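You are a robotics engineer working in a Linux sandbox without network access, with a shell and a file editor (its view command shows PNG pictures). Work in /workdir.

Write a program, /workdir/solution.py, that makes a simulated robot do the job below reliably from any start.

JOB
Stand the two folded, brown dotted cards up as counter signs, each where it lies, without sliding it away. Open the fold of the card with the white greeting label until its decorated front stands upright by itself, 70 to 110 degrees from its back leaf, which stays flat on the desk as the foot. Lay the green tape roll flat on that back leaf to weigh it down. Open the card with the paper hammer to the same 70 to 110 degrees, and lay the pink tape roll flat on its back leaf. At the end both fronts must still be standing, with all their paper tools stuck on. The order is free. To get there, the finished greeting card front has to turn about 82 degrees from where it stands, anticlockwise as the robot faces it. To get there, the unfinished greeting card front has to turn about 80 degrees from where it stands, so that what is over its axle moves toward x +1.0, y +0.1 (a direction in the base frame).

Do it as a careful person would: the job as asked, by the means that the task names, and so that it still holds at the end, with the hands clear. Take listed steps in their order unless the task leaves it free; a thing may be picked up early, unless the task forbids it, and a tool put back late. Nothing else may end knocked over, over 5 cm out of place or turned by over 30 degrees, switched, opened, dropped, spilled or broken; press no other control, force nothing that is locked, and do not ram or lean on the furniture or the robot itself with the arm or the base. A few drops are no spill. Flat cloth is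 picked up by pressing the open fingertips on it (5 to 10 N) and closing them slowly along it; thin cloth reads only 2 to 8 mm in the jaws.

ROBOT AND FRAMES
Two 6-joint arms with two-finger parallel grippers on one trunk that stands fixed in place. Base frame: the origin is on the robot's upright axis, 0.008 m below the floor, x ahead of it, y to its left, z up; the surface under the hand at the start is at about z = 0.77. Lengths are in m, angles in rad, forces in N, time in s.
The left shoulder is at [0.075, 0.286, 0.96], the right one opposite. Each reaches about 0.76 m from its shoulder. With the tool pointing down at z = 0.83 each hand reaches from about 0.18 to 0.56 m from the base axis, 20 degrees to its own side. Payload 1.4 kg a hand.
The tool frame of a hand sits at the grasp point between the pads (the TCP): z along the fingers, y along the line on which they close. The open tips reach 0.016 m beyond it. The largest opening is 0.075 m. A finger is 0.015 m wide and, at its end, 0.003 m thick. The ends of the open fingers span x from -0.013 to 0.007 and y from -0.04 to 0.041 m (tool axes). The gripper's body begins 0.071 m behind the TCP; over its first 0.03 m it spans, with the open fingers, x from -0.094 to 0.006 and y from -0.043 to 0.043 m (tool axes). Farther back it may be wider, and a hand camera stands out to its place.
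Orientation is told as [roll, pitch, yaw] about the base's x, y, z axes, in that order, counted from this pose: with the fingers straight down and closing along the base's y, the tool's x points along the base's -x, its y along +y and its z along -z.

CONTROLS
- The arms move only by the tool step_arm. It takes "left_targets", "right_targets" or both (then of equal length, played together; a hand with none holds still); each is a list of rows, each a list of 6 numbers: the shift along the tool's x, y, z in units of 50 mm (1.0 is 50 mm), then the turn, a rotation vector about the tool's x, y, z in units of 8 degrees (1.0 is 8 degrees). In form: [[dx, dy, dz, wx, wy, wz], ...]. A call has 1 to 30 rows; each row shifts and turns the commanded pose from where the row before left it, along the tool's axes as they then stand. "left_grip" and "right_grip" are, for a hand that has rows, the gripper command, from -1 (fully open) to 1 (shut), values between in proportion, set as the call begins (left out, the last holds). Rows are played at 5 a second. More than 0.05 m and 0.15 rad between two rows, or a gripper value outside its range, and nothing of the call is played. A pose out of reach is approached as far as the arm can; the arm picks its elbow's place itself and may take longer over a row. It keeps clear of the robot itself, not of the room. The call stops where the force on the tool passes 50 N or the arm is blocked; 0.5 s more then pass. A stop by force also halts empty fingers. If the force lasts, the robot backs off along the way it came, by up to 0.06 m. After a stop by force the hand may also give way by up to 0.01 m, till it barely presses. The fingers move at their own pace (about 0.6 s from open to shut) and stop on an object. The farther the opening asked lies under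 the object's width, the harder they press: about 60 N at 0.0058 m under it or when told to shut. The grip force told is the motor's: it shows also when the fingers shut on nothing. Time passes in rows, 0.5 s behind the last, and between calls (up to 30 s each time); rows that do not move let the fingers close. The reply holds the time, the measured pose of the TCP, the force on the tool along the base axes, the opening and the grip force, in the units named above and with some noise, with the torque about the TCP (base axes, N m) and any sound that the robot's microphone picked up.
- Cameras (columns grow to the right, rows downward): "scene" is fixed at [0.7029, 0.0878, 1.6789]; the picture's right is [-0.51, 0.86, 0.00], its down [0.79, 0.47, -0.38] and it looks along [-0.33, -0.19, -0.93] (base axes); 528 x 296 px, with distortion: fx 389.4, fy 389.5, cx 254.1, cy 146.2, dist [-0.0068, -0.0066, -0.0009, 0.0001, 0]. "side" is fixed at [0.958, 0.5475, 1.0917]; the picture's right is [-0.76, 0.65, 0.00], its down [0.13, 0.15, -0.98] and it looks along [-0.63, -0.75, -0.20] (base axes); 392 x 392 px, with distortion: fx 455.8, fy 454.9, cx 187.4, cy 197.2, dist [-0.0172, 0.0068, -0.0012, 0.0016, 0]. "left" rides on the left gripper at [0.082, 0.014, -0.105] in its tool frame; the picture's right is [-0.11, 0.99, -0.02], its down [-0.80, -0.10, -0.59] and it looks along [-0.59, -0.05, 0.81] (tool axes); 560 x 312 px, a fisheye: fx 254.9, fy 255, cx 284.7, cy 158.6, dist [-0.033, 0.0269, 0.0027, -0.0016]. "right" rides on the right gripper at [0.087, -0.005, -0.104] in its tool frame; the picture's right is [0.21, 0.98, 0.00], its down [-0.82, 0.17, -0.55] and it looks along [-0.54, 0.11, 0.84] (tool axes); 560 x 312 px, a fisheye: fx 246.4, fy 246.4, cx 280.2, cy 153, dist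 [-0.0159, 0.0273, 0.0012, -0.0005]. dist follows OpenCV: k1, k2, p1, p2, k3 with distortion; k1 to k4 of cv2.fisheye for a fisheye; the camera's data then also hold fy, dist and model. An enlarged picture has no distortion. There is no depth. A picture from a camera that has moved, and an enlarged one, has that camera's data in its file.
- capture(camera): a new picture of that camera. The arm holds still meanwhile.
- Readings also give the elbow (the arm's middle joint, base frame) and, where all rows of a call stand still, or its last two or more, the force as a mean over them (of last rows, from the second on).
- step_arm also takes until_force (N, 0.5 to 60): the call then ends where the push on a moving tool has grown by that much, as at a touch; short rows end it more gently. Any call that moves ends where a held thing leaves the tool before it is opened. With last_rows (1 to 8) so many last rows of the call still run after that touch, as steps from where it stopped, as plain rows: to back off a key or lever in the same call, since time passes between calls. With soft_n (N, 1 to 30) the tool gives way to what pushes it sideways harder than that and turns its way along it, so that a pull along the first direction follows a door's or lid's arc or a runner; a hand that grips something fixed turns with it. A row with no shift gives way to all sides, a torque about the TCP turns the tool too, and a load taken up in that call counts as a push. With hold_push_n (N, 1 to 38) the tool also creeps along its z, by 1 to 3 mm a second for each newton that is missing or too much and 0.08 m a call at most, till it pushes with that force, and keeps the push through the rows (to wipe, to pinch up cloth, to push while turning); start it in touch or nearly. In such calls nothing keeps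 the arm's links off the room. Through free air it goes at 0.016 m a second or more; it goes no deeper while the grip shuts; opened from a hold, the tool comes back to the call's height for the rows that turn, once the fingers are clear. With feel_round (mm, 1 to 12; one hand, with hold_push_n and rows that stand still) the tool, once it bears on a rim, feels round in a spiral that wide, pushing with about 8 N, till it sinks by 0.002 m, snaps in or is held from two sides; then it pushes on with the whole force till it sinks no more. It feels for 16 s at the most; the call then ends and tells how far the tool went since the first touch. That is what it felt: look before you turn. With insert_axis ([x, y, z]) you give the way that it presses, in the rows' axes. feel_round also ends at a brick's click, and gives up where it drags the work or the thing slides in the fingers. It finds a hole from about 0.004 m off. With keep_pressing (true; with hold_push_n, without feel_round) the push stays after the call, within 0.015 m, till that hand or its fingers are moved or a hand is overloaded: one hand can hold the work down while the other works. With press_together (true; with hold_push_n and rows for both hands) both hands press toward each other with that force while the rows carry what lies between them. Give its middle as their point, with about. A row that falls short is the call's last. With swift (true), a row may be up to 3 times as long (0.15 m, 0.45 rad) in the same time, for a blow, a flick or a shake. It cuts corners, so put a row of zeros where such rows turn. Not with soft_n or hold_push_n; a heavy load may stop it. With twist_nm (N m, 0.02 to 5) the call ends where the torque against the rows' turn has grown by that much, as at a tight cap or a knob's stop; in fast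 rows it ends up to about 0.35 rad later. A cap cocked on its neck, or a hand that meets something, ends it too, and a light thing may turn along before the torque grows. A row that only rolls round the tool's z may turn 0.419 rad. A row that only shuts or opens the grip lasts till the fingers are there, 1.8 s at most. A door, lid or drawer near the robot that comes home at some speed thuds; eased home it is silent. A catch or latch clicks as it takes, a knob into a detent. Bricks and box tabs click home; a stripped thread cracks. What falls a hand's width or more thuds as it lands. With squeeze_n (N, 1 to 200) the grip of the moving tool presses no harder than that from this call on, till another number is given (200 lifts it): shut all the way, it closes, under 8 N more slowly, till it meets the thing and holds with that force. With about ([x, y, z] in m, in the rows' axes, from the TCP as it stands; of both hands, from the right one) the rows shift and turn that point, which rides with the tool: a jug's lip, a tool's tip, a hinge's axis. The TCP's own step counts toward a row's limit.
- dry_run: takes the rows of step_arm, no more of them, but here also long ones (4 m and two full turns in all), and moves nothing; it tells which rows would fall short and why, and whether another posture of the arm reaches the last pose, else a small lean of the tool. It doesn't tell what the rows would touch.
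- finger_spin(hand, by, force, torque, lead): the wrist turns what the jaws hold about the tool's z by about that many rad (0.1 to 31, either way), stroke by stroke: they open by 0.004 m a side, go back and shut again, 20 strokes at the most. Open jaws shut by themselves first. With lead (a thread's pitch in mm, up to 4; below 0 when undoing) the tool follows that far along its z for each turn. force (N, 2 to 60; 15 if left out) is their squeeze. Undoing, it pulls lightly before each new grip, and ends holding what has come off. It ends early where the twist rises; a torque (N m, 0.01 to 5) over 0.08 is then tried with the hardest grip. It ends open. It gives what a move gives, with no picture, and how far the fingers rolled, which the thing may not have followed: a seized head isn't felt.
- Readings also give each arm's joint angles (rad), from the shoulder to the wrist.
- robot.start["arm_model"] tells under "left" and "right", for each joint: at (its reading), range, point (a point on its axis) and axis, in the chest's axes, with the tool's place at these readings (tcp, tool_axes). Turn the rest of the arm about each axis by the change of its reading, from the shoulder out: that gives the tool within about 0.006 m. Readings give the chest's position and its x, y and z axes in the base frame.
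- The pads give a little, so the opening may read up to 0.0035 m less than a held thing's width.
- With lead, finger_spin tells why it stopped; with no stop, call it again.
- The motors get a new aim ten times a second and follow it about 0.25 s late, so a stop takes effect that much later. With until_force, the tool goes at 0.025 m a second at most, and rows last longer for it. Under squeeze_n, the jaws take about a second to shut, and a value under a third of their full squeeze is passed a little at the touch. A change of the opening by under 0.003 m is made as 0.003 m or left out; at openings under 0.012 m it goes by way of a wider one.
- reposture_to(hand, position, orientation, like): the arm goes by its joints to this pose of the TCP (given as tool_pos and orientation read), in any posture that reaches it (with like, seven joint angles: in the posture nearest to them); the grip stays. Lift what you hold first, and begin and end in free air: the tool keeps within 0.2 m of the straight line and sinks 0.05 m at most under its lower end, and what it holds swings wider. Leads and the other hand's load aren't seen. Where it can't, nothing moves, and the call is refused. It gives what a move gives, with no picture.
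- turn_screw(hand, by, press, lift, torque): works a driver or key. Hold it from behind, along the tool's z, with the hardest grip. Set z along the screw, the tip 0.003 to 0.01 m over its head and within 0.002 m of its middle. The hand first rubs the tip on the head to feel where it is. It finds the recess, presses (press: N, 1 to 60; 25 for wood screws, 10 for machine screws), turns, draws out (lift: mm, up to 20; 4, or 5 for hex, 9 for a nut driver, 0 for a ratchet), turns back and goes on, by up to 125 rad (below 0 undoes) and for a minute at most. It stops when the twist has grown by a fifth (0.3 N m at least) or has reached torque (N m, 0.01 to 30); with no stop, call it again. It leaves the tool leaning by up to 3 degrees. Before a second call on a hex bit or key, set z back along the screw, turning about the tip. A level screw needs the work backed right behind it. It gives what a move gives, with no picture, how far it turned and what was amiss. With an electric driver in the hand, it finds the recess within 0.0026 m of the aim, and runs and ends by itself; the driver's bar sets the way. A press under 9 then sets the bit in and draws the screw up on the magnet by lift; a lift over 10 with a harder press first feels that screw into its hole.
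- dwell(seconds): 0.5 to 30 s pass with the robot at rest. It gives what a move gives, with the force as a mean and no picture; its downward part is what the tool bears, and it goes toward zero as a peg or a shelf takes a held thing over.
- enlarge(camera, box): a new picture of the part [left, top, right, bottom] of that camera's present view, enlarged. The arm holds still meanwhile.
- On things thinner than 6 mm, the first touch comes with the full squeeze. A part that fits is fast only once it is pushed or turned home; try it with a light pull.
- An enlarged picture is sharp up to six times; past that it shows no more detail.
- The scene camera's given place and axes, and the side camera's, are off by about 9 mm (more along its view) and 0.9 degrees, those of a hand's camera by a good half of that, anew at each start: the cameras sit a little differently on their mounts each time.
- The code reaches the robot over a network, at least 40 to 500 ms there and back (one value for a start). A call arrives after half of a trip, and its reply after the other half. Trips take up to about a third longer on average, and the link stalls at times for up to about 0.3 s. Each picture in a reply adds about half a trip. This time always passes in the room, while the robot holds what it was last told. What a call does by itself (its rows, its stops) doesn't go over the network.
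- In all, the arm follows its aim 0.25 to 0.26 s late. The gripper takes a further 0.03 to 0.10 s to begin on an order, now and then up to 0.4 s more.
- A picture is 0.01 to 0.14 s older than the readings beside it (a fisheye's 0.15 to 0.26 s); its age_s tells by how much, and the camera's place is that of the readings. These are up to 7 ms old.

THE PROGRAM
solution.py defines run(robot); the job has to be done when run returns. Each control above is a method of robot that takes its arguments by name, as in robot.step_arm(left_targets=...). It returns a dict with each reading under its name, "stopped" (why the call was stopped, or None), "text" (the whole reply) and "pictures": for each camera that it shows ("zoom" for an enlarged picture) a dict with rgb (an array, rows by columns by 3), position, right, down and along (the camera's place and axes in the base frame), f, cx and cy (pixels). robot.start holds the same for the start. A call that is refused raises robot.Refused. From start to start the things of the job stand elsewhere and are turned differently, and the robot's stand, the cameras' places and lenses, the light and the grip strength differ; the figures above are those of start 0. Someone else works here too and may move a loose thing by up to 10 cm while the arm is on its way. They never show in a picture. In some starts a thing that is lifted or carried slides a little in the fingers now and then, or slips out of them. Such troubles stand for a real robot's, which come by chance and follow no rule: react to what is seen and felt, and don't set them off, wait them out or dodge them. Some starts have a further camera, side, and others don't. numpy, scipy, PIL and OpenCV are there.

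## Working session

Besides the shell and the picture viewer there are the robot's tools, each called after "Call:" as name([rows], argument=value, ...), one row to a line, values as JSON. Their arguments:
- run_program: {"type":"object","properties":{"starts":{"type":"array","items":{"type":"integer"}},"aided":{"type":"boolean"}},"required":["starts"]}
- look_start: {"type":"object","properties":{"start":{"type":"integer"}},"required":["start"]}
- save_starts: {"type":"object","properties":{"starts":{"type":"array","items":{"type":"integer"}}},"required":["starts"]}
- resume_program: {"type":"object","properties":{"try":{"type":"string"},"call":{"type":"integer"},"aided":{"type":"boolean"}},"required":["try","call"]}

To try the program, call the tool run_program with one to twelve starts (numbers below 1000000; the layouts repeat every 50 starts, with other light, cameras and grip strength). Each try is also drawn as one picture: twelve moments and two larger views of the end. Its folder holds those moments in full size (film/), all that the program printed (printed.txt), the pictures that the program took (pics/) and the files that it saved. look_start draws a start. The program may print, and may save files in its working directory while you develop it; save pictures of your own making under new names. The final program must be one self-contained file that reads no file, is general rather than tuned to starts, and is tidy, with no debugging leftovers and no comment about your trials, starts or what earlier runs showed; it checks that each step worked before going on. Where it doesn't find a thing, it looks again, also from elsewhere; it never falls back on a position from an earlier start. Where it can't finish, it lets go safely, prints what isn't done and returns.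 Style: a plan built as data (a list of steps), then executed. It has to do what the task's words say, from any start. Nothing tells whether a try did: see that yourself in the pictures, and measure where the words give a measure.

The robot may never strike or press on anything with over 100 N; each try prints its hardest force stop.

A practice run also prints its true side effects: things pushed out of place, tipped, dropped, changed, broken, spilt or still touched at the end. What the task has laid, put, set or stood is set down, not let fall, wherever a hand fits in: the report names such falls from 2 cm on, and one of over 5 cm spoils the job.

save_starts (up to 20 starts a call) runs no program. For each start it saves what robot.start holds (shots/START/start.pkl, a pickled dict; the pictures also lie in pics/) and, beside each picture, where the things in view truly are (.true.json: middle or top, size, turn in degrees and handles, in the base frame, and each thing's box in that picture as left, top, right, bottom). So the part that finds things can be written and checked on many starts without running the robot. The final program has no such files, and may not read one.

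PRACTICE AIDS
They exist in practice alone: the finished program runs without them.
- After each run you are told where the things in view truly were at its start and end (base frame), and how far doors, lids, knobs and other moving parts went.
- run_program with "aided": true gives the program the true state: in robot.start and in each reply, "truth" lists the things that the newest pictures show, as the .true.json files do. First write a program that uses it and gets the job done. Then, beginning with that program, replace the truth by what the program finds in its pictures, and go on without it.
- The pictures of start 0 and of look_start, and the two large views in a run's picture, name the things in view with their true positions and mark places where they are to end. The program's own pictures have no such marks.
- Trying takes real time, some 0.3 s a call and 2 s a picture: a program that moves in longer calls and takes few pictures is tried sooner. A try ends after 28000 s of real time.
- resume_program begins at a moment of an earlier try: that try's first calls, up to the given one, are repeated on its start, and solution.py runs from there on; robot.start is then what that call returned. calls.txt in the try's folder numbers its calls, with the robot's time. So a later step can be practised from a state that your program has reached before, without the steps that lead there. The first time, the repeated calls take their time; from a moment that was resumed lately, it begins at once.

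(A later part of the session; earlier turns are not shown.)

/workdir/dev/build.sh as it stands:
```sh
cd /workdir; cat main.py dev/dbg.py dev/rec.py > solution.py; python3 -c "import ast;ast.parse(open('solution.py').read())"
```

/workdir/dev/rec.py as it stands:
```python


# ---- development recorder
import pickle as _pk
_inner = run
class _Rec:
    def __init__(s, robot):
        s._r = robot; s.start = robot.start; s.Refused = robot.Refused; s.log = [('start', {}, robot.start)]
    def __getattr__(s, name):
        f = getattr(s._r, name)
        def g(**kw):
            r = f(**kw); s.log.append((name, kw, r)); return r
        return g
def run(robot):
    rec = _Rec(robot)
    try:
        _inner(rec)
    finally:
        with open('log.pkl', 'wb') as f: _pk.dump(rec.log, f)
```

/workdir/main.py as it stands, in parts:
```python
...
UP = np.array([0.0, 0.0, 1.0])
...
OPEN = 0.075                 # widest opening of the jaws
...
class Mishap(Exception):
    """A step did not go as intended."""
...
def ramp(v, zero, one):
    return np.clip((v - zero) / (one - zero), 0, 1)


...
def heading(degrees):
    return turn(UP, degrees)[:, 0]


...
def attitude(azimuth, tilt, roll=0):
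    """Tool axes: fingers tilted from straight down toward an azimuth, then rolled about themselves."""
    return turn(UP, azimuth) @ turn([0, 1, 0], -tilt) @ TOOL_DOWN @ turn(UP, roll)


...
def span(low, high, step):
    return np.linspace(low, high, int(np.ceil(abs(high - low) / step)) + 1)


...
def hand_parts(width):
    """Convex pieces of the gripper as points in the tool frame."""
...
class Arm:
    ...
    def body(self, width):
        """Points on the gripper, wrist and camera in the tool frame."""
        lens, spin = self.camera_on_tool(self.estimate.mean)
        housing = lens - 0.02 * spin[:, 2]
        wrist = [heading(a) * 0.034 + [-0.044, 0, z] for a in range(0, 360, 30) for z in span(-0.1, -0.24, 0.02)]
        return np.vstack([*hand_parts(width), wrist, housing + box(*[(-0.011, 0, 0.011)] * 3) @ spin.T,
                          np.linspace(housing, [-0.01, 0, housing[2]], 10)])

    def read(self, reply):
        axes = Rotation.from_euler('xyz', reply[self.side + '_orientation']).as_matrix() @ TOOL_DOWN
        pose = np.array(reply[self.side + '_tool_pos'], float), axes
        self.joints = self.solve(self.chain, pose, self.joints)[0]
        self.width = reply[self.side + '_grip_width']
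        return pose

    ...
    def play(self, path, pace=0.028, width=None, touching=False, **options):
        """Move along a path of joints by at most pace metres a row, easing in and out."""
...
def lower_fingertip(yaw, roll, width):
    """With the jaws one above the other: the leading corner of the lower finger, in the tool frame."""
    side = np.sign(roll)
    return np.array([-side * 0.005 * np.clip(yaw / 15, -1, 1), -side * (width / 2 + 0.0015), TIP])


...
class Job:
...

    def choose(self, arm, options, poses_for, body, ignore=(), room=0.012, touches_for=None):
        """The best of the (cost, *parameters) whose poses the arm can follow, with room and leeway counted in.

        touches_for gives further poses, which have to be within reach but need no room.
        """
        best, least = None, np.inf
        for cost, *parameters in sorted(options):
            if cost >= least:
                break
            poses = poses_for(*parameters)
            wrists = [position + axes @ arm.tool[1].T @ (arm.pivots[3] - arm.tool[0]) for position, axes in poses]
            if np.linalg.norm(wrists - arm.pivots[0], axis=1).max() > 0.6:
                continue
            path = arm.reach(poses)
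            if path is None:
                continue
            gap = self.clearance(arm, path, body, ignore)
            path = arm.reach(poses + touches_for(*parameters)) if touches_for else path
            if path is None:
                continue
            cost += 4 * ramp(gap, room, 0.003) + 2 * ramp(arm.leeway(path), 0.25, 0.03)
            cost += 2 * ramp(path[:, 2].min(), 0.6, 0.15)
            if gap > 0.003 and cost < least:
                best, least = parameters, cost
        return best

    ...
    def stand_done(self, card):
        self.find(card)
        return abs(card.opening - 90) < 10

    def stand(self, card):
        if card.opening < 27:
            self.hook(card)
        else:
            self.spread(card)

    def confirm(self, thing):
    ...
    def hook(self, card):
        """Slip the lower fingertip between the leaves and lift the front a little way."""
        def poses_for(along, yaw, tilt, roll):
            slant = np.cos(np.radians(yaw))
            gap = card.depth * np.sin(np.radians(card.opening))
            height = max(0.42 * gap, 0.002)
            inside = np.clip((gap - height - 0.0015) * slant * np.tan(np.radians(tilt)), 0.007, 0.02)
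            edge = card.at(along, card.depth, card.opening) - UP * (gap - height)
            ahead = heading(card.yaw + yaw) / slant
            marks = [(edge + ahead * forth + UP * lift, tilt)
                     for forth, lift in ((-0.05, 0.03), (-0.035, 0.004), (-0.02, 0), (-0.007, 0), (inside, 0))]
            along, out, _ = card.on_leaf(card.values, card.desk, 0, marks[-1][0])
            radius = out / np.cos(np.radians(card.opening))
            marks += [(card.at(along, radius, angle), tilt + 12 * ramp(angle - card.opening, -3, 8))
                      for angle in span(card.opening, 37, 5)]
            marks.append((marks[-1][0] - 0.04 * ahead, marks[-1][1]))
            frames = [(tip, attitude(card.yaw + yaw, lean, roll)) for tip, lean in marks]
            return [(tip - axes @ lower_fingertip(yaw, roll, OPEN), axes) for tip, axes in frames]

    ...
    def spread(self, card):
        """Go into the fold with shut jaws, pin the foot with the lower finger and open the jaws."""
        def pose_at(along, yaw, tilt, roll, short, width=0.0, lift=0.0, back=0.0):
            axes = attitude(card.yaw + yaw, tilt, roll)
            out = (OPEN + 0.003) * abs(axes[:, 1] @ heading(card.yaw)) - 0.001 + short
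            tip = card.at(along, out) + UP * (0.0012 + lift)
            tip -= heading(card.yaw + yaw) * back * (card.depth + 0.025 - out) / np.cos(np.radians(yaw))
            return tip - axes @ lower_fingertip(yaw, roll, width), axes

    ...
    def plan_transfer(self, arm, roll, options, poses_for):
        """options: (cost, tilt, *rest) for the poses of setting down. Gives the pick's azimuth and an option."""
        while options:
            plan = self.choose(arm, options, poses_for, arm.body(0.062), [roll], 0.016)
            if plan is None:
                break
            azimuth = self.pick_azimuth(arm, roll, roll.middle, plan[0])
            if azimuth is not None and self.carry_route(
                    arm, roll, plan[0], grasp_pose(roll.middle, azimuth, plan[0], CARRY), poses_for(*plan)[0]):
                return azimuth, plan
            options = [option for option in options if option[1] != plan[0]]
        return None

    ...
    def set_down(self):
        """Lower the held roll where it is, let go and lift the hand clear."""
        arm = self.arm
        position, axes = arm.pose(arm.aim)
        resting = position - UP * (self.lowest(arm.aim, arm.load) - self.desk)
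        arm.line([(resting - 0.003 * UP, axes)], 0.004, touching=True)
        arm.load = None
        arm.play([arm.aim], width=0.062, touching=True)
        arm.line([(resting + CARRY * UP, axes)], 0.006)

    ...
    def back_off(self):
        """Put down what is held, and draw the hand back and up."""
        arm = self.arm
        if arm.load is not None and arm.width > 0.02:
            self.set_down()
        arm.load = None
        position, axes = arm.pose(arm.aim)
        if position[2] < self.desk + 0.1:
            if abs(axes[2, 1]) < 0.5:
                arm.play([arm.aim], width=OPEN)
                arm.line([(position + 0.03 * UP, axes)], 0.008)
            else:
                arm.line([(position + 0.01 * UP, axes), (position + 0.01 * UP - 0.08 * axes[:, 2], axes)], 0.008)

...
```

View /workdir/runs/007_start10/film.png

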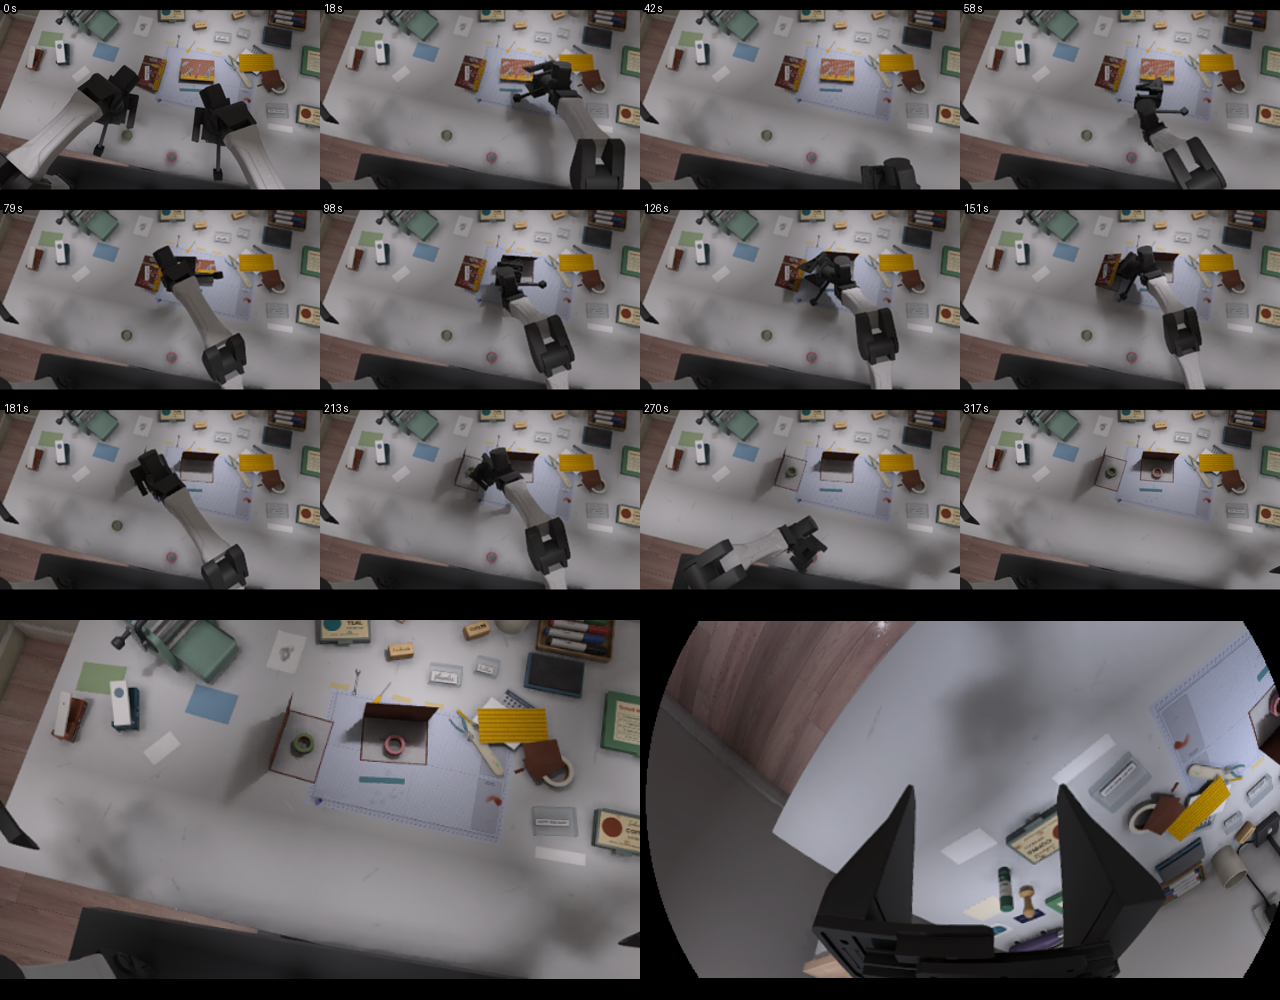

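```bash
cd /workdir; python3 - <<'E'
s=open('main.py').read()
def rep(a,b):
    global s
    assert s.count(a)==1,(s.count(a),a)
    s=s.replace(a,b)
rep("4 * ramp(gap, room, 0.003)","4 * ramp(gap, room, room / 2)")
rep("if gap > 0.003 and cost < least:","if gap > room / 2 and cost < least:")
rep("ignore=(), room=0.012, touches_for=None","ignore=(), room=0.016, touches_for=None")
rep("arm.body(0.062), [roll], 0.016)","arm.body(0.062), [roll])")
rep("""        return abs(card.opening - 90) < 10

    def stand(self, card):
        if card.opening < 27:
            self.hook(card)
        else:
            self.spread(card)
""","""        return 77 < card.opening < 108

    def stand(self, card):
        if card.opening > 90:
            raise Mishap('the front leans too far back')
        if card.opening < 27:
            self.hook(card)
        else:
            self.spread(card)
""")
rep("max(0.42 * gap, 0.002)","max(0.47 * gap, 0.002)")
rep("span(card.opening, 37, 5)","span(card.opening, 45, 5)")
rep("""        def pose_at(along, yaw, tilt, roll, short, width=0.0, lift=0.0, back=0.0):
            axes = attitude(card.yaw + yaw, tilt, roll)
            out = (OPEN + 0.003) * abs(axes[:, 1] @ heading(card.yaw)) - 0.001 + short
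""","""        open_hand = np.vstack(hand_parts(OPEN))

        def pose_at(along, yaw, tilt, roll, short, width=0.0, lift=0.0, back=0.0):
            axes = attitude(card.yaw + yaw, tilt, roll)
            out = ((open_hand - lower_fingertip(yaw, roll, OPEN)) @ axes.T @ heading(card.yaw)).max() + short
""")
rep("resting - 0.003 * UP","resting - 0.0015 * UP")
rep("""        if arm.load is not None and arm.width > 0.02:
            self.set_down()
""","""        if arm.load is not None:
            arm.play([arm.aim], width=0, touching=True)
            if arm.width > 0.01:
                self.set_down()
""")
open('main.py','w').write(s)
s=open('dev/dbg.py').read()
rep("room=0.012","room=0.016")
open('dev/dbg.py','w').write(s)
E
sh dev/build.sh; cat dump.py; ls shots/0 shots/0/pics
```

```text
import json,pickle,glob,sys
import numpy as np
def truth(s):
    T={}
    for f in glob.glob(f'shots/{s}/pics/*.true.json'):
        for t in json.load(open(f))['things']: T[t['name']]=t
    return T
if __name__=='__main__':
  for s in range(int(sys.argv[1]),int(sys.argv[2])):
    T=truth(s)
    print('---',s)
    for n in ['finished greeting card','unfinished greeting card']:
        a=T.get(n);b=T.get(n+' front')
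        print(n[:5],a and (a['centre'],a['size'],a['yaw']),b and (b['handles'],b['axis'],b['pivot'],b['now']))
    print([ (T[n]['centre'],T[n]['size'],T[n]['tilt']) for n in ['green paper tape roll','pink paper tape roll'] if n in T])
shots/0:
pics
start.pkl

shots/0/pics:
000_left.json
000_left.png
000_left.true.json
000_right.json
000_right.png
000_right.true.json
000_scene.json
000_scene.png
000_scene.true.json
000_side.json
000_side.png
000_side.true.json
```

Call:
run_program(starts=[3,4,8,11,18,19], aided=true)

```text
start 3: the program ran to its end; ended at 288 s after 149 calls; force stops 0; side effects: none; picture: runs/008_start3/film.png
truly, at the start (base frame, m): finished greeting card front middle [0.501, 0.123, 0.768], turned to 7.8 degrees (shut 0.0, open 120.0); green paper tape roll middle [0.266, -0.007, 0.768], turned 120.0 degrees; finished greeting card middle [0.501, 0.123, 0.761], turned -1.0 degrees; unfinished greeting card front middle [0.571, -0.072, 0.771], turned to 10.0 degrees (shut 0.0, open 120.0); pink paper tape roll middle [0.347, 0.024, 0.768], turned 82.0 degrees; unfinished greeting card middle [0.57, -0.072, 0.761], turned -78.0 degrees; white tag scrap middle [0.35, 0.44, 0.761], turned -53.0 degrees; circle punch lever middle [0.419, 0.549, 0.805], turned to -0.0 degrees (shut 0.0, open 18.0); paper spirit level middle [0.474, -0.068, 0.761], turned -77.0 degrees; circle punch middle [0.42, 0.549, 0.778], turned -87.0 degrees; tag hole punch lever middle [0.414, 0.638, 0.805], turned to -0.0 degrees (shut 0.0, open 18.0); tag hole punch middle [0.415, 0.639, 0.778], turned -87.0 degrees; grey paper spanner middle [0.542, -0.032, 0.775], turned -78.0 degrees; red paper screwdriver middle [0.561, -0.073, 0.774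], turned -78.0 degrees; long-nosed paper pliers middle [0.448, 0.122, 0.77], turned -1.0 degrees; blue paper pliers middle [0.566, -0.122, 0.774], turned -78.0 degrees
truly, at the end (base frame, m): finished greeting card front middle [0.504, 0.199, 0.813], turned to 85.0 degrees (shut 0.0, open 120.0); green paper tape roll middle [0.509, 0.152, 0.768], turned 100.0 degrees; finished greeting card middle [0.506, 0.151, 0.761], turned 3.0 degrees; unfinished greeting card front middle [0.625, -0.06, 0.814], turned to 86.3 degrees (shut 0.0, open 120.0); pink paper tape roll middle [0.579, -0.069, 0.769], turned 31.0 degrees; unfinished greeting card middle [0.577, -0.069, 0.761], turned -80.0 degrees; circle punch lever middle [0.419, 0.549, 0.805], turned to -0.0 degrees (shut 0.0, open 18.0); white tag scrap middle [0.35, 0.44, 0.761], turned -53.0 degrees; tag hole punch lever middle [0.414, 0.638, 0.805], turned to -0.0 degrees (shut 0.0, open 18.0); narrow white card scrap middle [0.418, -0.468, 0.761], turned -84.0 degrees; circle punch middle [0.42, 0.549, 0.778], turned -87.0 degrees; tag hole punch middle [0.415, 0.639, 0.778], turned -87.0 degrees; happy birthday stamp block middle [0.483, -0.454, 0.775], turned -93.0 degrees; happy birthday cling stamp middle [0.483, -0.454, 0.763], turned -93.0 degrees; copper ink pad lid middle [0.499, -0.584, 0.776], turned to -0.0 degrees (shut 0.0, open 178.0); copper ink pad middle [0.5, -0.584, 0.767], turned -87.0 degrees
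truly, parts that move: finished greeting card front turns from 0 (shut) to 120 (open) degrees: 7.8 at the start, 7.8 to 85.1 on the way, 85 at the end; unfinished greeting card front turns from 0 (shut) to 120 (open) degrees: 10 at the start, 10 to 86.5 on the way, 86.3 at the end; circle punch lever turns from 0 (shut) to 18 (open) degrees: -0 at the start, -0 to -0 on the way, -0 at the end; tag hole punch lever turns from 0 (shut) to 18 (open) degrees: -0 at the start, -0 to -0 on the way, -0 at the end; press crank turns from 0 (shut) to 360 (open) degrees: 0 at the start, 0 to 0 on the way, 0 at the end; copper ink pad lid turns from 0 (shut) to 178 (open) degrees: -0 at the start, -0 to -0 on the way, -0 at the end

start 4: the program ran to its end; ended at 257 s after 143 calls; force stops 0; side effects: none; picture: runs/008_start4/film.png
truly, at the start (base frame, m): finished greeting card front middle [0.659, -0.075, 0.768], turned to 7.8 degrees (shut 0.0, open 120.0); green paper tape roll middle [0.443, 0.159, 0.768], turned 13.0 degrees; finished greeting card middle [0.659, -0.075, 0.76], turned -45.0 degrees; unfinished greeting card front middle [0.573, -0.264, 0.77], turned to 10.0 degrees (shut 0.0, open 120.0); pink paper tape roll middle [0.364, -0.089, 0.768], turned 50.0 degrees; unfinished greeting card middle [0.573, -0.263, 0.76], turned -123.0 degrees; paper spirit level middle [0.507, -0.193, 0.76], turned -121.0 degrees; blue paper pliers middle [0.535, -0.296, 0.774], turned -123.0 degrees; happy birthday stamp block middle [0.243, -0.476, 0.774], turned -137.0 degrees; red paper screwdriver middle [0.565, -0.257, 0.773], turned -123.0 degrees; narrow white card scrap middle [0.187, -0.44, 0.76], turned -128.0 degrees; small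 dotted offcut middle [0.383, -0.469, 0.76], turned -98.0 degrees; bone folder middle [0.468, -0.427, 0.763], turned -178.0 degrees; happy birthday cling stamp middle [0.243, -0.476, 0.763], turned -137.0 degrees; grey paper spanner middle [0.58, -0.214, 0.775], turned -123.0 degrees; teal paper pliers middle [0.532, -0.414, 0.764], turned -131.0 degrees
truly, at the end (base frame, m): finished greeting card front middle [0.706, -0.031, 0.813], turned to 86.9 degrees (shut 0.0, open 120.0); green paper tape roll middle [0.676, -0.077, 0.768], turned 8.0 degrees; finished greeting card middle [0.671, -0.067, 0.76], turned -44.0 degrees; unfinished greeting card front middle [0.623, -0.292, 0.813], turned to 87.4 degrees (shut 0.0, open 120.0); pink paper tape roll middle [0.58, -0.265, 0.768], turned -21.0 degrees; unfinished greeting card middle [0.581, -0.264, 0.76], turned -124.0 degrees; happy birthday stamp block middle [0.243, -0.476, 0.774], turned -137.0 degrees; happy birthday cling stamp middle [0.243, -0.476, 0.763], turned -137.0 degrees; copper ink pad lid middle [0.164, -0.58, 0.775], turned to -0.0 degrees (shut 0.0, open 178.0); copper ink pad middle [0.165, -0.58, 0.767], turned -131.0 degrees; narrow white card scrap middle [0.187, -0.44, 0.76], turned -128.0 degrees; glue stick cap middle [0.109, -0.69, 0.835], turned -131.0 degrees; lower brown offcut middle [0.363, -0.522, 0.772], turned -86.0 degrees; double-sided tape roll middle [0.352, -0.548, 0.766], turned -156.0 degrees; upper brown offcut middle [0.379, -0.552, 0.773], turned -59.0 degrees; small dotted offcut middle [0.383, -0.469, 0.76], turned -98.0 degrees
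truly, parts that move: finished greeting card front turns from 0 (shut) to 120 (open) degrees: 7.8 at the start, 7.8 to 88.2 on the way, 86.9 at the end; unfinished greeting card front turns from 0 (shut) to 120 (open) degrees: 10 at the start, 10 to 87.7 on the way, 87.4 at the end; copper ink pad lid turns from 0 (shut) to 178 (open) degrees: -0 at the start, -0 to -0 on the way, -0 at the end
weigh hammer card pink roll - a thing is not where it was

start 8: the program ran to its end; ended at 253 s after 137 calls; force stops 0; side effects: none; picture: runs/008_start8/film.png
truly, at the start (base frame, m): finished greeting card front middle [0.57, 0.113, 0.766], turned to 7.8 degrees (shut 0.0, open 120.0); green paper tape roll middle [0.308, 0.097, 0.765], turned 169.0 degrees; finished greeting card middle [0.57, 0.113, 0.758], turned 1.0 degrees; unfinished greeting card front middle [0.648, -0.079, 0.768], turned to 10.0 degrees (shut 0.0, open 120.0); pink paper tape roll middle [0.245, -0.124, 0.765], turned 19.0 degrees; unfinished greeting card middle [0.647, -0.079, 0.758], turned -76.0 degrees; long-nosed paper pliers middle [0.517, 0.11, 0.767], turned 1.0 degrees; paper spirit level middle [0.55, -0.079, 0.758], turned -74.0 degrees; glued greeting label middle [0.563, 0.128, 0.764], turned 19.0 degrees; paper clamp middle [0.562, 0.099, 0.769], turned 1.0 degrees; red paper screwdriver middle [0.637, -0.08, 0.771], turned -76.0 degrees; grey paper spanner middle [0.617, -0.04, 0.773], turned -76.0 degrees; glued yellow paper screwdriver middle [0.605, 0.127, 0.765], turned 1.0 degrees; blue paper pliers middle [0.644, -0.129, 0.772], turned -76.0 degrees; red paper pliers middle [0.622, 0.101, 0.769], turned 1.0 degrees; white tag scrap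 middle [0.472, 0.432, 0.758], turned -106.0 degrees
truly, at the end (base frame, m): 
truly, parts that move: finished greeting card front turns from 0 (shut) to 120 (open) degrees: 7.8 at the start, 7.3 to 94.4 on the way, 93.8 at the end; unfinished greeting card front turns from 0 (shut) to 120 (open) degrees: 10 at the start, 10 to 91.7 on the way, 91.4 at the end; circle punch lever turns from 0 (shut) to 18 (open) degrees: -0 at the start, -0 to -0 on the way, -0 at the end; tag hole punch lever turns from 0 (shut) to 18 (open) degrees: -0 at the start, -0 to -0 on the way, -0 at the end; press crank turns from 0 (shut) to 360 (open) degrees: 0 at the start, 0 to 0 on the way, 0 at the end

start 11: the program ran to its end; ended at 362 s after 179 calls; force stops 0; side effects: none; picture: runs/008_start11/film.png
truly, at the start (base frame, m): finished greeting card front middle [0.499, 0.167, 0.778], turned to 7.8 degrees (shut 0.0, open 120.0); green paper tape roll middle [0.259, 0.212, 0.778], turned 170.0 degrees; finished greeting card middle [0.499, 0.167, 0.77], turned -1.0 degrees; unfinished greeting card front middle [0.569, -0.028, 0.78], turned to 10.0 degrees (shut 0.0, open 120.0); pink paper tape roll middle [0.201, -0.036, 0.778], turned 25.0 degrees; unfinished greeting card middle [0.568, -0.028, 0.77], turned -78.0 degrees; long-nosed paper pliers middle [0.446, 0.166, 0.779], turned -1.0 degrees; glued greeting label middle [0.493, 0.182, 0.776], turned 17.0 degrees; paper clamp middle [0.491, 0.153, 0.781], turned -1.0 degrees; paper spirit level middle [0.472, -0.024, 0.77], turned -77.0 degrees; glued yellow paper screwdriver middle [0.535, 0.179, 0.777], turned -1.0 degrees; red paper screwdriver middle [0.559, -0.029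, 0.783], turned -78.0 degrees; red paper pliers middle [0.551, 0.153, 0.781], turned -1.0 degrees; grey paper spanner middle [0.54, 0.012, 0.785], turned -78.0 degrees; blue paper pliers middle [0.564, -0.078, 0.784], turned -78.0 degrees; white tag scrap middle [0.339, 0.483, 0.77], turned -31.0 degrees
truly, at the end (base frame, m): finished greeting card front middle [0.502, 0.223, 0.823], turned to 91.1 degrees (shut 0.0, open 120.0); green paper tape roll middle [0.506, 0.161, 0.778], turned 111.0 degrees; finished greeting card middle [0.502, 0.169, 0.77], turned 0.0 degrees; unfinished greeting card front middle [0.621, -0.017, 0.823], turned to 90.9 degrees (shut 0.0, open 120.0); pink paper tape roll middle [0.201, -0.036, 0.778], turned 25.0 degrees; unfinished greeting card middle [0.569, -0.027, 0.77], turned -79.0 degrees; white tag scrap middle [0.339, 0.483, 0.77], turned -31.0 degrees; circle punch lever middle [0.418, 0.593, 0.814], turned to -0.0 degrees (shut 0.0, open 18.0); narrow white card scrap middle [0.416, -0.424, 0.77], turned -84.0 degrees; circle punch middle [0.419, 0.593, 0.788], turned -87.0 degrees; tag hole punch lever middle [0.413, 0.683, 0.814], turned to -0.0 degrees (shut 0.0, open 18.0); copper ink pad lid middle [0.496, -0.54, 0.785], turned to -0.0 degrees (shut 0.0, open 178.0); tag hole punch middle [0.414, 0.683, 0.788], turned -87.0 degrees; copper ink pad middle [0.497, -0.54, 0.777], turned -87.0 degrees; happy birthday stamp block middle [0.482, -0.367, 0.784], turned -60.0 degrees; wide white card scrap middle [0.439, -0.663, 0.77], turned -91.0 degrees
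truly, parts that move: finished greeting card front turns from 0 (shut) to 120 (open) degrees: 7.8 at the start, 7.8 to 91.3 on the way, 91.1 at the end; unfinished greeting card front turns from 0 (shut) to 120 (open) degrees: 10 at the start, 10 to 91.1 on the way, 90.9 at the end; circle punch lever turns from 0 (shut) to 18 (open) degrees: -0 at the start, -0 to -0 on the way, -0 at the end; tag hole punch lever turns from 0 (shut) to 18 (open) degrees: -0 at the start, -0 to -0 on the way, -0 at the end; press crank turns from 0 (shut) to 360 (open) degrees: 0 at the start, 0 to 0 on the way, 0 at the end; copper ink pad lid turns from 0 (shut) to 178 (open) degrees: -0 at the start, -0 to -0 on the way, -0 at the end
weigh hammer card pink roll - neither hand can take the roll
weigh hammer card pink roll - neither hand can take the roll
weigh hammer card pink roll - neither hand can take the roll
weigh hammer card pink roll - neither hand can take the roll
weigh hammer card pink roll - neither hand can take the roll
weigh hammer card pink roll - neither hand can take the roll
weigh hammer card pink roll - neither hand can take the roll
weigh hammer card pink roll - neither hand can take the roll
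weigh hammer card pink roll - neither hand can take the roll
weigh hammer card pink roll - neither hand can take the roll
weigh hammer card pink roll - neither hand can take the roll
weigh hammer card pink roll - neither hand can take the roll
weigh hammer card pink roll - neither hand can take the roll
weigh hammer card pink roll - neither hand can take the roll
not done: weigh hammer card pink roll

start 18: the program ran to its end; ended at 257 s after 135 calls; force stops 0; side effects: none; picture: runs/008_start18/film.png
truly, at the start (base frame, m): finished greeting card front middle [0.548, 0.097, 0.764], turned to 7.8 degrees (shut 0.0, open 120.0); green paper tape roll middle [0.318, -0.043, 0.763], turned 73.0 degrees; finished greeting card middle [0.548, 0.097, 0.756], turned -2.0 degrees; unfinished greeting card front middle [0.614, -0.099, 0.766], turned to 10.0 degrees (shut 0.0, open 120.0); pink paper tape roll middle [0.408, -0.104, 0.763], turned 57.0 degrees; unfinished greeting card middle [0.613, -0.099, 0.756], turned -80.0 degrees; long-nosed paper pliers middle [0.496, 0.097, 0.765], turned -2.0 degrees; paper spirit level middle [0.517, -0.093, 0.756], turned -78.0 degrees; glued greeting label middle [0.543, 0.113, 0.762], turned 15.0 degrees; paper clamp middle [0.54, 0.083, 0.767], turned -2.0 degrees; grey paper spanner middle [0.585, -0.058, 0.771], turned -80.0 degrees; red paper screwdriver middle [0.603, -0.1, 0.769], turned -80.0 degrees; glued yellow paper screwdriver middle [0.584, 0.108, 0.763], turned -2.0 degrees; blue paper pliers middle [0.607, -0.149, 0.77], turned -80.0 degrees; red paper pliers middle [0.6, 0.082, 0.767], turned -2.0 degrees; paper hammer middle [0.605, -0.055, 0.767], turned -80.0 degrees
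truly, at the end (base frame, m): finished greeting card front middle [0.55, 0.151, 0.809], turned to 91.6 degrees (shut 0.0, open 120.0); green paper tape roll middle [0.55, 0.091, 0.764], turned 86.0 degrees; finished greeting card middle [0.548, 0.097, 0.756], turned -2.0 degrees; unfinished greeting card front middle [0.67, -0.088, 0.809], turned to 92.7 degrees (shut 0.0, open 120.0); pink paper tape roll middle [0.612, -0.099, 0.764], turned 38.0 degrees; unfinished greeting card middle [0.615, -0.098, 0.756], turned -80.0 degrees; white tag scrap middle [0.385, 0.44, 0.756], turned -25.0 degrees; circle punch lever middle [0.478, 0.525, 0.8], turned to -0.0 degrees (shut 0.0, open 18.0); narrow white card scrap middle [0.451, -0.492, 0.756], turned -85.0 degrees; tag hole punch lever middle [0.475, 0.615, 0.8], turned to -0.0 degrees (shut 0.0, open 18.0); circle punch middle [0.479, 0.525, 0.774], turned -88.0 degrees; tag hole punch middle [0.476, 0.615, 0.774], turned -88.0 degrees; happy birthday stamp block middle [0.521, -0.454, 0.77], turned -69.0 degrees; copper ink pad lid middle [0.496, -0.645, 0.771], turned to -0.0 degrees (shut 0.0, open 178.0); happy birthday cling stamp middle [0.521, -0.454, 0.758], turned -69.0 degrees; copper ink pad middle [0.496, -0.645, 0.763], turned -51.0 degrees
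truly, parts that move: finished greeting card front turns from 0 (shut) to 120 (open) degrees: 7.8 at the start, 7.8 to 91.7 on the way, 91.6 at the end; unfinished greeting card front turns from 0 (shut) to 120 (open) degrees: 10 at the start, 10 to 92.8 on the way, 92.7 at the end; circle punch lever turns from 0 (shut) to 18 (open) degrees: -0 at the start, -0 to -0 on the way, -0 at the end; tag hole punch lever turns from 0 (shut) to 18 (open) degrees: -0 at the start, -0 to -0 on the way, -0 at the end; copper ink pad lid turns from 0 (shut) to 178 (open) degrees: -0 at the start, -0 to -0 on the way, -0 at the end

start 19: the program ran to its end; ended at 923 s after 499 calls; force stops 0; side effects: none; picture: runs/008_start19/film.png
truly, at the start (base frame, m): finished greeting card front middle [0.527, 0.082, 0.772], turned to 7.8 degrees (shut 0.0, open 120.0); green paper tape roll middle [0.228, 0.087, 0.771], turned -108.0 degrees; finished greeting card middle [0.527, 0.082, 0.764], turned -2.0 degrees; unfinished greeting card front middle [0.592, -0.115, 0.774], turned to 10.0 degrees (shut 0.0, open 120.0); pink paper tape roll middle [0.286, -0.065, 0.771], turned 37.0 degrees; unfinished greeting card middle [0.591, -0.115, 0.764], turned -80.0 degrees; long-nosed paper pliers middle [0.474, 0.082, 0.773], turned -2.0 degrees; glued greeting label middle [0.521, 0.097, 0.77], turned 15.0 degrees; paper clamp middle [0.518, 0.068, 0.775], turned -2.0 degrees; paper spirit level middle [0.495, -0.108, 0.764], turned -78.0 degrees; glued yellow paper screwdriver middle [0.563, 0.093, 0.771], turned -2.0 degrees; red paper pliers middle [0.578, 0.066, 0.775], turned -2.0 degrees; red paper screwdriver middle [0.581, -0.116, 0.777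], turned -80.0 degrees; grey paper spanner middle [0.563, -0.074, 0.779], turned -80.0 degrees; white tag scrap middle [0.394, 0.399, 0.764], turned -79.0 degrees; blue paper pliers middle [0.585, -0.165, 0.778], turned -80.0 degrees
truly, at the end (base frame, m): 
truly, parts that move: finished greeting card front turns from 0 (shut) to 120 (open) degrees: 7.8 at the start, 7.8 to 91.3 on the way, 91.2 at the end; unfinished greeting card front turns from 0 (shut) to 120 (open) degrees: 10 at the start, 0 to 10.4 on the way, -0 at the end; tag hole punch lever turns from 0 (shut) to 18 (open) degrees: -0 at the start, -0 to -0 on the way, -0 at the end; circle punch lever turns from 0 (shut) to 18 (open) degrees: -0 at the start, -0 to -0 on the way, -0 at the end; press crank turns from 0 (shut) to 360 (open) degrees: 0 at the start, 0 to 0 on the way, 0 at the end
weigh hammer card pink roll - a thing is nowhere to be seen
weigh hammer card pink roll - the arm fell short
weigh hammer card pink roll - the arm fell short
weigh hammer card pink roll - the arm fell short
weigh hammer card pink roll - the arm fell short
weigh hammer card pink roll - the arm fell short
weigh hammer card pink roll - the arm fell short
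weigh hammer card pink roll - the arm fell short
weigh hammer card pink roll - the arm fell short
weigh hammer card pink roll - the arm fell short
weigh hammer card pink roll - the arm fell short
weigh hammer card pink roll - the arm fell short
weigh hammer card pink roll - the arm fell short
weigh hammer card pink roll - the arm fell short
weigh hammer card pink roll - the arm fell short
not done: stand hammer card
not done: weigh hammer card pink roll
```

```bash
cd /workdir; python3 dev/drift.py runs/008_start{3,4,8,11,18}; head -42 runs/008_start19/dbg.txt | cut -c1-180; grep -n -m1 -B22 -A6 "fell short" runs/008_start19/dbg.txt | cut -c1-180
```

```text
== runs/008_start3
h hook #27 10: (0,0|10) (0,0|45)
h spread #39 45: (0,0|45) (0,0|44) (0,0|45) (0,0|52) (2,-0|71) (5,-0|81) (6,-0|86)
l hook #55 8: (0,0|8) (11,-3|39) (10,-3|40)
l spread #68 40: (0,0|40) (0,0|38) (1,1|46) (1,1|53) (4,-1|65) (7,-1|73) (9,-1|74)
l spread #82 74: (0,0|74) (-1,0|72) (-1,1|69) (4,1|66) (5,1|77) (7,1|85) (8,2|85)
l set_down #112 85: (1,-1|85)
h set_down #134 86: (0,0|86)
  total hammer 6 mm -1.8 deg open 86.3
  total label 28 mm 2.9 deg open 85.0
== runs/008_start4
h hook #27 10: (0,0|10) (2,1|44) (2,1|45)
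h spread #39 45: (0,0|45) (0,0|44) (0,0|45) (1,-1|52) (3,-1|65) (4,-0|79) (4,0|88) (6,0|88)
l hook #55 8: (0,0|8) (2,-1|9) (7,-1|42) (6,-2|42)
l spread #67 42: (0,0|42) (1,1|42) (1,0|43) (2,1|51) (2,1|67) (7,-1|80) (8,-1|88) (7,0|88)
l set_down #98 88: (1,-0|87)
h set_down #128 88: (0,0|88) (0,0|87)
  total hammer 8 mm -1.3 deg open 87.4
  total label 15 mm 0.4 deg open 86.9
== runs/008_start8
h hook #29 10: (0,0|10) (0,0|44) (-1,0|45)
h spread #41 45: (0,0|45) (1,-0|44) (1,-0|45) (1,-0|53) (1,-0|73) (1,-0|92) (2,0|92 T1) (2,0|92)
l hook #57 8: (0,0|8) (1,-1|7) (3,-1|44)
l spread #70 44: (0,0|44) (0,0|45) (0,0|67) (-1,0|81) (-1,0|88) (-1,0|94)
l set_down #100 94: (0,0|94)
h set_down #122 92: (0,0|92) (-1,0|91)
  total hammer 1 mm 0.0 deg open 91.4
  total label 2 mm -0.6 deg open 93.8
== runs/008_start11
h hook #31 10: (0,0|10) (0,0|45)
h spread #43 45: (0,0|45) (0,0|44) (0,0|52) (0,0|74) (0,0|84) (0,0|91)
l hook #59 8: (0,0|8) (0,0|44)
l spread #72 44: (0,0|44) (0,0|45) (-1,-0|52) (0,0|73) (0,0|85) (-1,-0|91) (-1,1|91)
l set_down #102 91: (3,-3|91)
  total hammer 0 mm 0.0 deg open 90.9
  total label 3 mm 0.0 deg open 91.1
== runs/008_start18
h hook #27 10: (0,0|10) (2,1|44)
h spread #39 44: (0,0|44) (0,0|43) (0,0|45) (0,0|52) (1,-0|71) (1,-0|86) (1,-0|93)
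l hook #55 8: (0,0|8) (0,0|45)
l spread #68 45: (0,0|45) (0,0|63) (0,0|78) (0,0|84) (0,0|92)
l set_down #98 92: (0,0|92)
h set_down #120 93: (0,0|93)
  total hammer 3 mm 0.0 deg open 92.7
  total label 0 mm 0.6 deg open 91.6
#0 park cpu 0
  #4 see label card True ['1.00/94/2'] xy [ 640.3 -100. ] yaw 8.8 open 9.9 size [148.1 105.4] | true [529. 134. 764.] yaw 87.7 open 7.8 desk 759.5
  #7 see hammer card True ['0.95/101/1'] xy [524.1 147. ] yaw 86.5 open 8.0 size [150.2 105.4] | true [ 642. -106.  765.] yaw 10.4 open 10.0 desk 759.4
#7 calibrate cpu 4
  #9 see hammer card True ['1.00/72/1'] xy [ 638.1 -101.6] yaw 9.2 open 10.0 size [146.8 104.5] | true [ 642. -106.  765.] yaw 10.4 open 10.0 desk 764.4
  #11 see label card True ['0.87/75/6'] xy [519.5 145.5] yaw 87.9 open 7.6 size [149.5 105.7] | true [529. 134. 764.] yaw 87.7 open 7.8 desk 766.1
  #13 see hammer card True ['0.99/92/2'] xy [ 640.3 -101.3] yaw 9.8 open 9.8 size [146.8 104.5] | true [ 642. -106.  765.] yaw 10.4 open 10.0 desk 763.9
  #15 see label card True ['0.96/92/3'] xy [513.5 145. ] yaw 88.6 open 8.0 size [150.2 106.2] | true [529. 134. 764.] yaw 87.7 open 7.8 desk 767.8
  #17 see hammer card True ['1.00/80/2'] xy [631.8 -96.6] yaw 11.0 open 10.2 size [148.6 105.2] | true [ 642. -106.  765.] yaw 10.4 open 10.0 desk 767.5
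  #19 see label card True ['0.88/88/9'] xy [515.7 137.7] yaw 88.0 open 8.0 size [149.5 105.3] | true [529. 134. 764.] yaw 87.7 open 7.8 desk 771.7
  tips True [ 2.2 -2.3 -5.8] -> [ 1.8 -2.5 -2.4] off [-0.  -0.1 -0.3  2.7 -2.5 -1. ]
  #22 see green roll True ['1.00/36/0'] [217.2  93.4  21.9  14.7] | true [228.  87. 771.] tilt 0 desk 768.4
  #25 see pink roll True ['1.00/36/0'] [276.2 -59.9  21.9  14.7] | true [286. -65. 771.] tilt 0 desk 768.4
  #27 see hammer card True ['1.00/92/1'] xy [632.  -97.8] yaw 10.7 open 9.9 size [148.1 105.1] | true [ 642. -106.  765.] yaw 10.4 open 10.0 desk 768.4
#27 hook cpu 6
  choose hook right [0.0, 0.0, 64.0, -90.0] gap 16.5 leeway 0.29 elbow 2.11
    #29 line err [ 0.4 -0.1 -0.9] tip h 10.2 w 75.0 Fz 2.8 [ 642. -106.] 10.0/0
  #30 see hammer card True ['0.99/82/1'] xy [632.2 -97.9] yaw 10.8 open 10.1 size [148.1 105.2] | true [ 642. -106.  765.] yaw 10.4 open 10.0 desk 767.3
    #31 line err [-1.2  0.2 -0.2] tip h 7.1 w 75.0 Fz 2.7 [ 642. -106.] 10.0/0
  #32 see hammer card True ['1.00/82/0'] xy [632.2 -98.2] yaw 10.8 open 10.2 size [148.1 105.2] | true [ 642. -106.  765.] yaw 10.4 open 10.0 desk 767.0
    #33 line err [-0.6  0.9  0.7] tip h 8.0 w 75.0 Fz 2.3 [ 642. -106.] 10.0/0
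  #34 see hammer card True ['0.95/79/0'] xy [631.9 -98.4] yaw 10.8 open 10.2 size [148.1 105.1] | true [ 642. -106.  765.] yaw 10.4 open 10.0 desk 767.0
    #35 line err [ 1.1 -0.7 -0.1] tip h 7.3 w 75.0 Fz 2.7 [ 643. -106.] 10.2/0
    #36 line err [-0.4  0.4 -0.6] tip h 59.9 w 75.0 Fz -2.8 [ 640. -104.] 10.4/35
    #37 line err [-0.7 -0.5 -0. ] tip h 60.5 w 75.0 Fz -3.4 [ 638. -105.] 1.1/0
  #39 see hammer card True ['0.99/72/5'] xy [626.8 -96.1] yaw 11.7 open 0.9 size [148.  105.1] | true [ 638. -105.  765.] yaw 11.0 open 1.1 desk 767.1
#39 hook cpu 6
  choose hook right [0.0, 0.0, 59.0, -90.0] gap 11.7 leeway 0.39 elbow 2.13
    #41 line err [ 0.6 -0.7 -0.5] tip h 4.2 w 75.0 Fz 1.9 [ 638. -105.] 1.1/0
  #42 see hammer card True ['1.00/55/1'] xy [627.7 -97.7] yaw 11.6 open 1.2 size [148.  105.2] | true [ 638. -105.  765.] yaw 11.0 open 1.1 desk 767.3
    #43 line err [0.1 0.4 0.1] tip h 0.8 w 75.0 Fz 1.3 [ 638. -105.] 1.1/0
  #44 see hammer card True ['1.00/58/0'] xy [627.4 -98.1] yaw 11.6 open 1.3 size [148.  105.2] | true [ 638. -105.  765.] yaw 11.0 open 1.1 desk 767.3
    #45 line err [0.3 0.5 0.5] tip h 1.2 w 75.0 Fz 2.5 [ 638. -105.] 1.1/0
  #46 see hammer card True ['1.00/61/0'] xy [627.6 -97.9] yaw 11.6 open 1.3 size [148.  105.2] | true [ 638. -105.  765.] yaw 11.0 open 1.1 desk 767.3
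    #47 line err [-0.4 -0.9 -0.2] tip h 0.5 w 75.0 Fz 2.7 [ 641. -104.] 0.0/0
    #48 line err [-0.1 -0.   0.4] tip h 68.4 w 75.0 Fz -2.7 [ 641. -104.] 0.0/0
    #49 line err [-0.7  0.3 -1.1] tip h 66.9 w 75.0 Fz -2.0 
  #51 see hammer card True ['1.00/72/5'] xy [630.  -95.6] yaw 11.8 open -0.1 size [147.9 105.1] | true [ 641. -104.  765.] yaw 11.5 open 0.0 desk 767.7
#51 hook cpu 7
  choose hook right [0.0, 0.0, 59.0, 90.0] gap 10.0 leeway 0.29 elbow 2.21
    #54 line err [ 0.2 -0.9  1.3] tip h 6.0 w 75.0 Fz 2.0 [ 641. -104.] 0.0/0
  #55 see hammer card True ['0.98/54/1'] xy [629.6 -96.4] yaw 11.9 open -0.3 size [147.8 105. ] | true [ 641. -104.  765.] yaw 11.5 open 0.0 desk 768.1
238-    #227 line err [0.7 1.6 0.8] tip h 30.9 w 61.9 Fz -1.4 [ 656. -109.] -0.0/0
239-  #229 see hammer card True ['1.00/72/1'] xy [ 647.8 -100.5] yaw 7.2 open -0.1 size [148.1 105.4] | true [ 656. -109.  765.] yaw 6.9 open -0.0 desk 767.1
240-  #229 see pink roll False ['x36', 'x36'] [ 590.2 -108.4   22.    14.5] | true [ 601. -115.  774.] tilt 0 desk 767.1
241-  #231 see pink roll False ['x36', 'x36'] [ 590.2 -108.4   22.    14.5] | true [ 601. -115.  774.] tilt 0 desk 767.1
242-  #233 see pink roll False ['0.47/36/0', '0.47/36/0'] [ 590.2 -108.4   22.    14.5] | true [ 601. -115.  774.] tilt 0 desk 767.1
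243-  #235 see pink roll False ['x36', 'x36'] [ 590.2 -108.4   22.    14.5] | true [ 601. -115.  774.] tilt 0 desk 767.1
244-  #238 see pink roll False ['0.67/36/1', '0.67/36/0'] [ 590.2 -108.4   22.    14.5] desk 767.1
245-  #240 see pink roll False ['0.42/36/1', '0.44/36/0'] [ 590.2 -108.4   22.    14.5] | true [ 601. -115.  774.] tilt 0 desk 767.1
246-  #242 see pink roll False ['x0', 'x0'] [ 590.2 -108.4   22.    14.5] | true [ 601. -115.  774.] tilt 0 desk 767.1
247-  #244 see pink roll False ['0.46/28/6', '0.52/29/0'] [ 590.2 -108.4   22.    14.5] desk 767.1
248-  #246 see pink roll False ['x0', 'x0'] [ 590.2 -108.4   22.    14.5] | true [ 601. -115.  774.] tilt 0 desk 767.1
249-  #248 see pink roll False ['x0', 'x0'] [ 590.2 -108.4   22.    14.5] | true [ 601. -115.  774.] tilt 0 desk 767.1
250-  #250 see pink roll False ['x36', 'x36'] [ 590.2 -108.4   22.    14.5] desk 767.1
251-  #252 see pink roll False ['0.33/18/0', '0.37/19/0'] [ 590.2 -108.4   22.    14.5] | true [ 601. -115.  774.] tilt 0 desk 767.1
252-  #254 see pink roll False ['x0', 'x0'] [ 590.2 -108.4   22.    14.5] | true [ 601. -115.  774.] tilt 0 desk 767.1
253-!! a thing is nowhere to be seen
254-#254 back_off cpu 22
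255-  #256 see hammer card True ['1.00/72/1'] xy [ 648.1 -101.1] yaw 7.1 open -0.2 size [148.1 105.4] | true [ 656. -109.  765.] yaw 6.9 open -0.0 desk 767.1
256-  #256 see pink roll False ['0.17/36/0', 'x36'] [ 590.2 -108.4   22.    14.5] | true [ 601. -115.  774.] tilt 0 desk 767.1
257-  #258 see pink roll False ['x36', 'x36'] [ 590.2 -108.4   22.    14.5] | true [ 601. -115.  774.] tilt 0 desk 767.1
258-  #260 see pink roll False ['0.39/36/0', '0.39/36/0'] [ 590.2 -108.4   22.    14.5] | true [ 601. -115.  774.] tilt 0 desk 767.1
259-  #262 see pink roll False ['x36', 'x36'] [ 590.2 -108.4   22.    14.5] | true [ 601. -115.  774.] tilt 0 desk 767.1
260:!! the arm fell short
261-#264 back_off cpu 23
262-  #266 see hammer card True ['1.00/72/0'] xy [ 647.8 -101.2] yaw 7.1 open -0.2 size [148.1 105.4] | true [ 656. -109.  765.] yaw 6.9 open -0.0 desk 767.2
263-  #266 see pink roll False ['0.36/36/0', '0.31/36/0'] [ 590.2 -108.4   22.    14.5] | true [ 601. -115.  774.] tilt 0 desk 767.2
264-  #268 see pink roll False ['0.47/36/0', '0.47/36/0'] [ 590.2 -108.4   22.    14.5] | true [ 601. -115.  774.] tilt 0 desk 767.2
265-  #270 see pink roll False ['0.42/36/0', '0.42/36/0'] [ 590.2 -108.4   22.    14.5] | true [ 601. -115.  774.] tilt 0 desk 767.2
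266-  #272 see pink roll False ['x36', 'x36'] [ 590.2 -108.4   22.    14.5] | true [ 601. -115.  774.] tilt 0 desk 767.2
```

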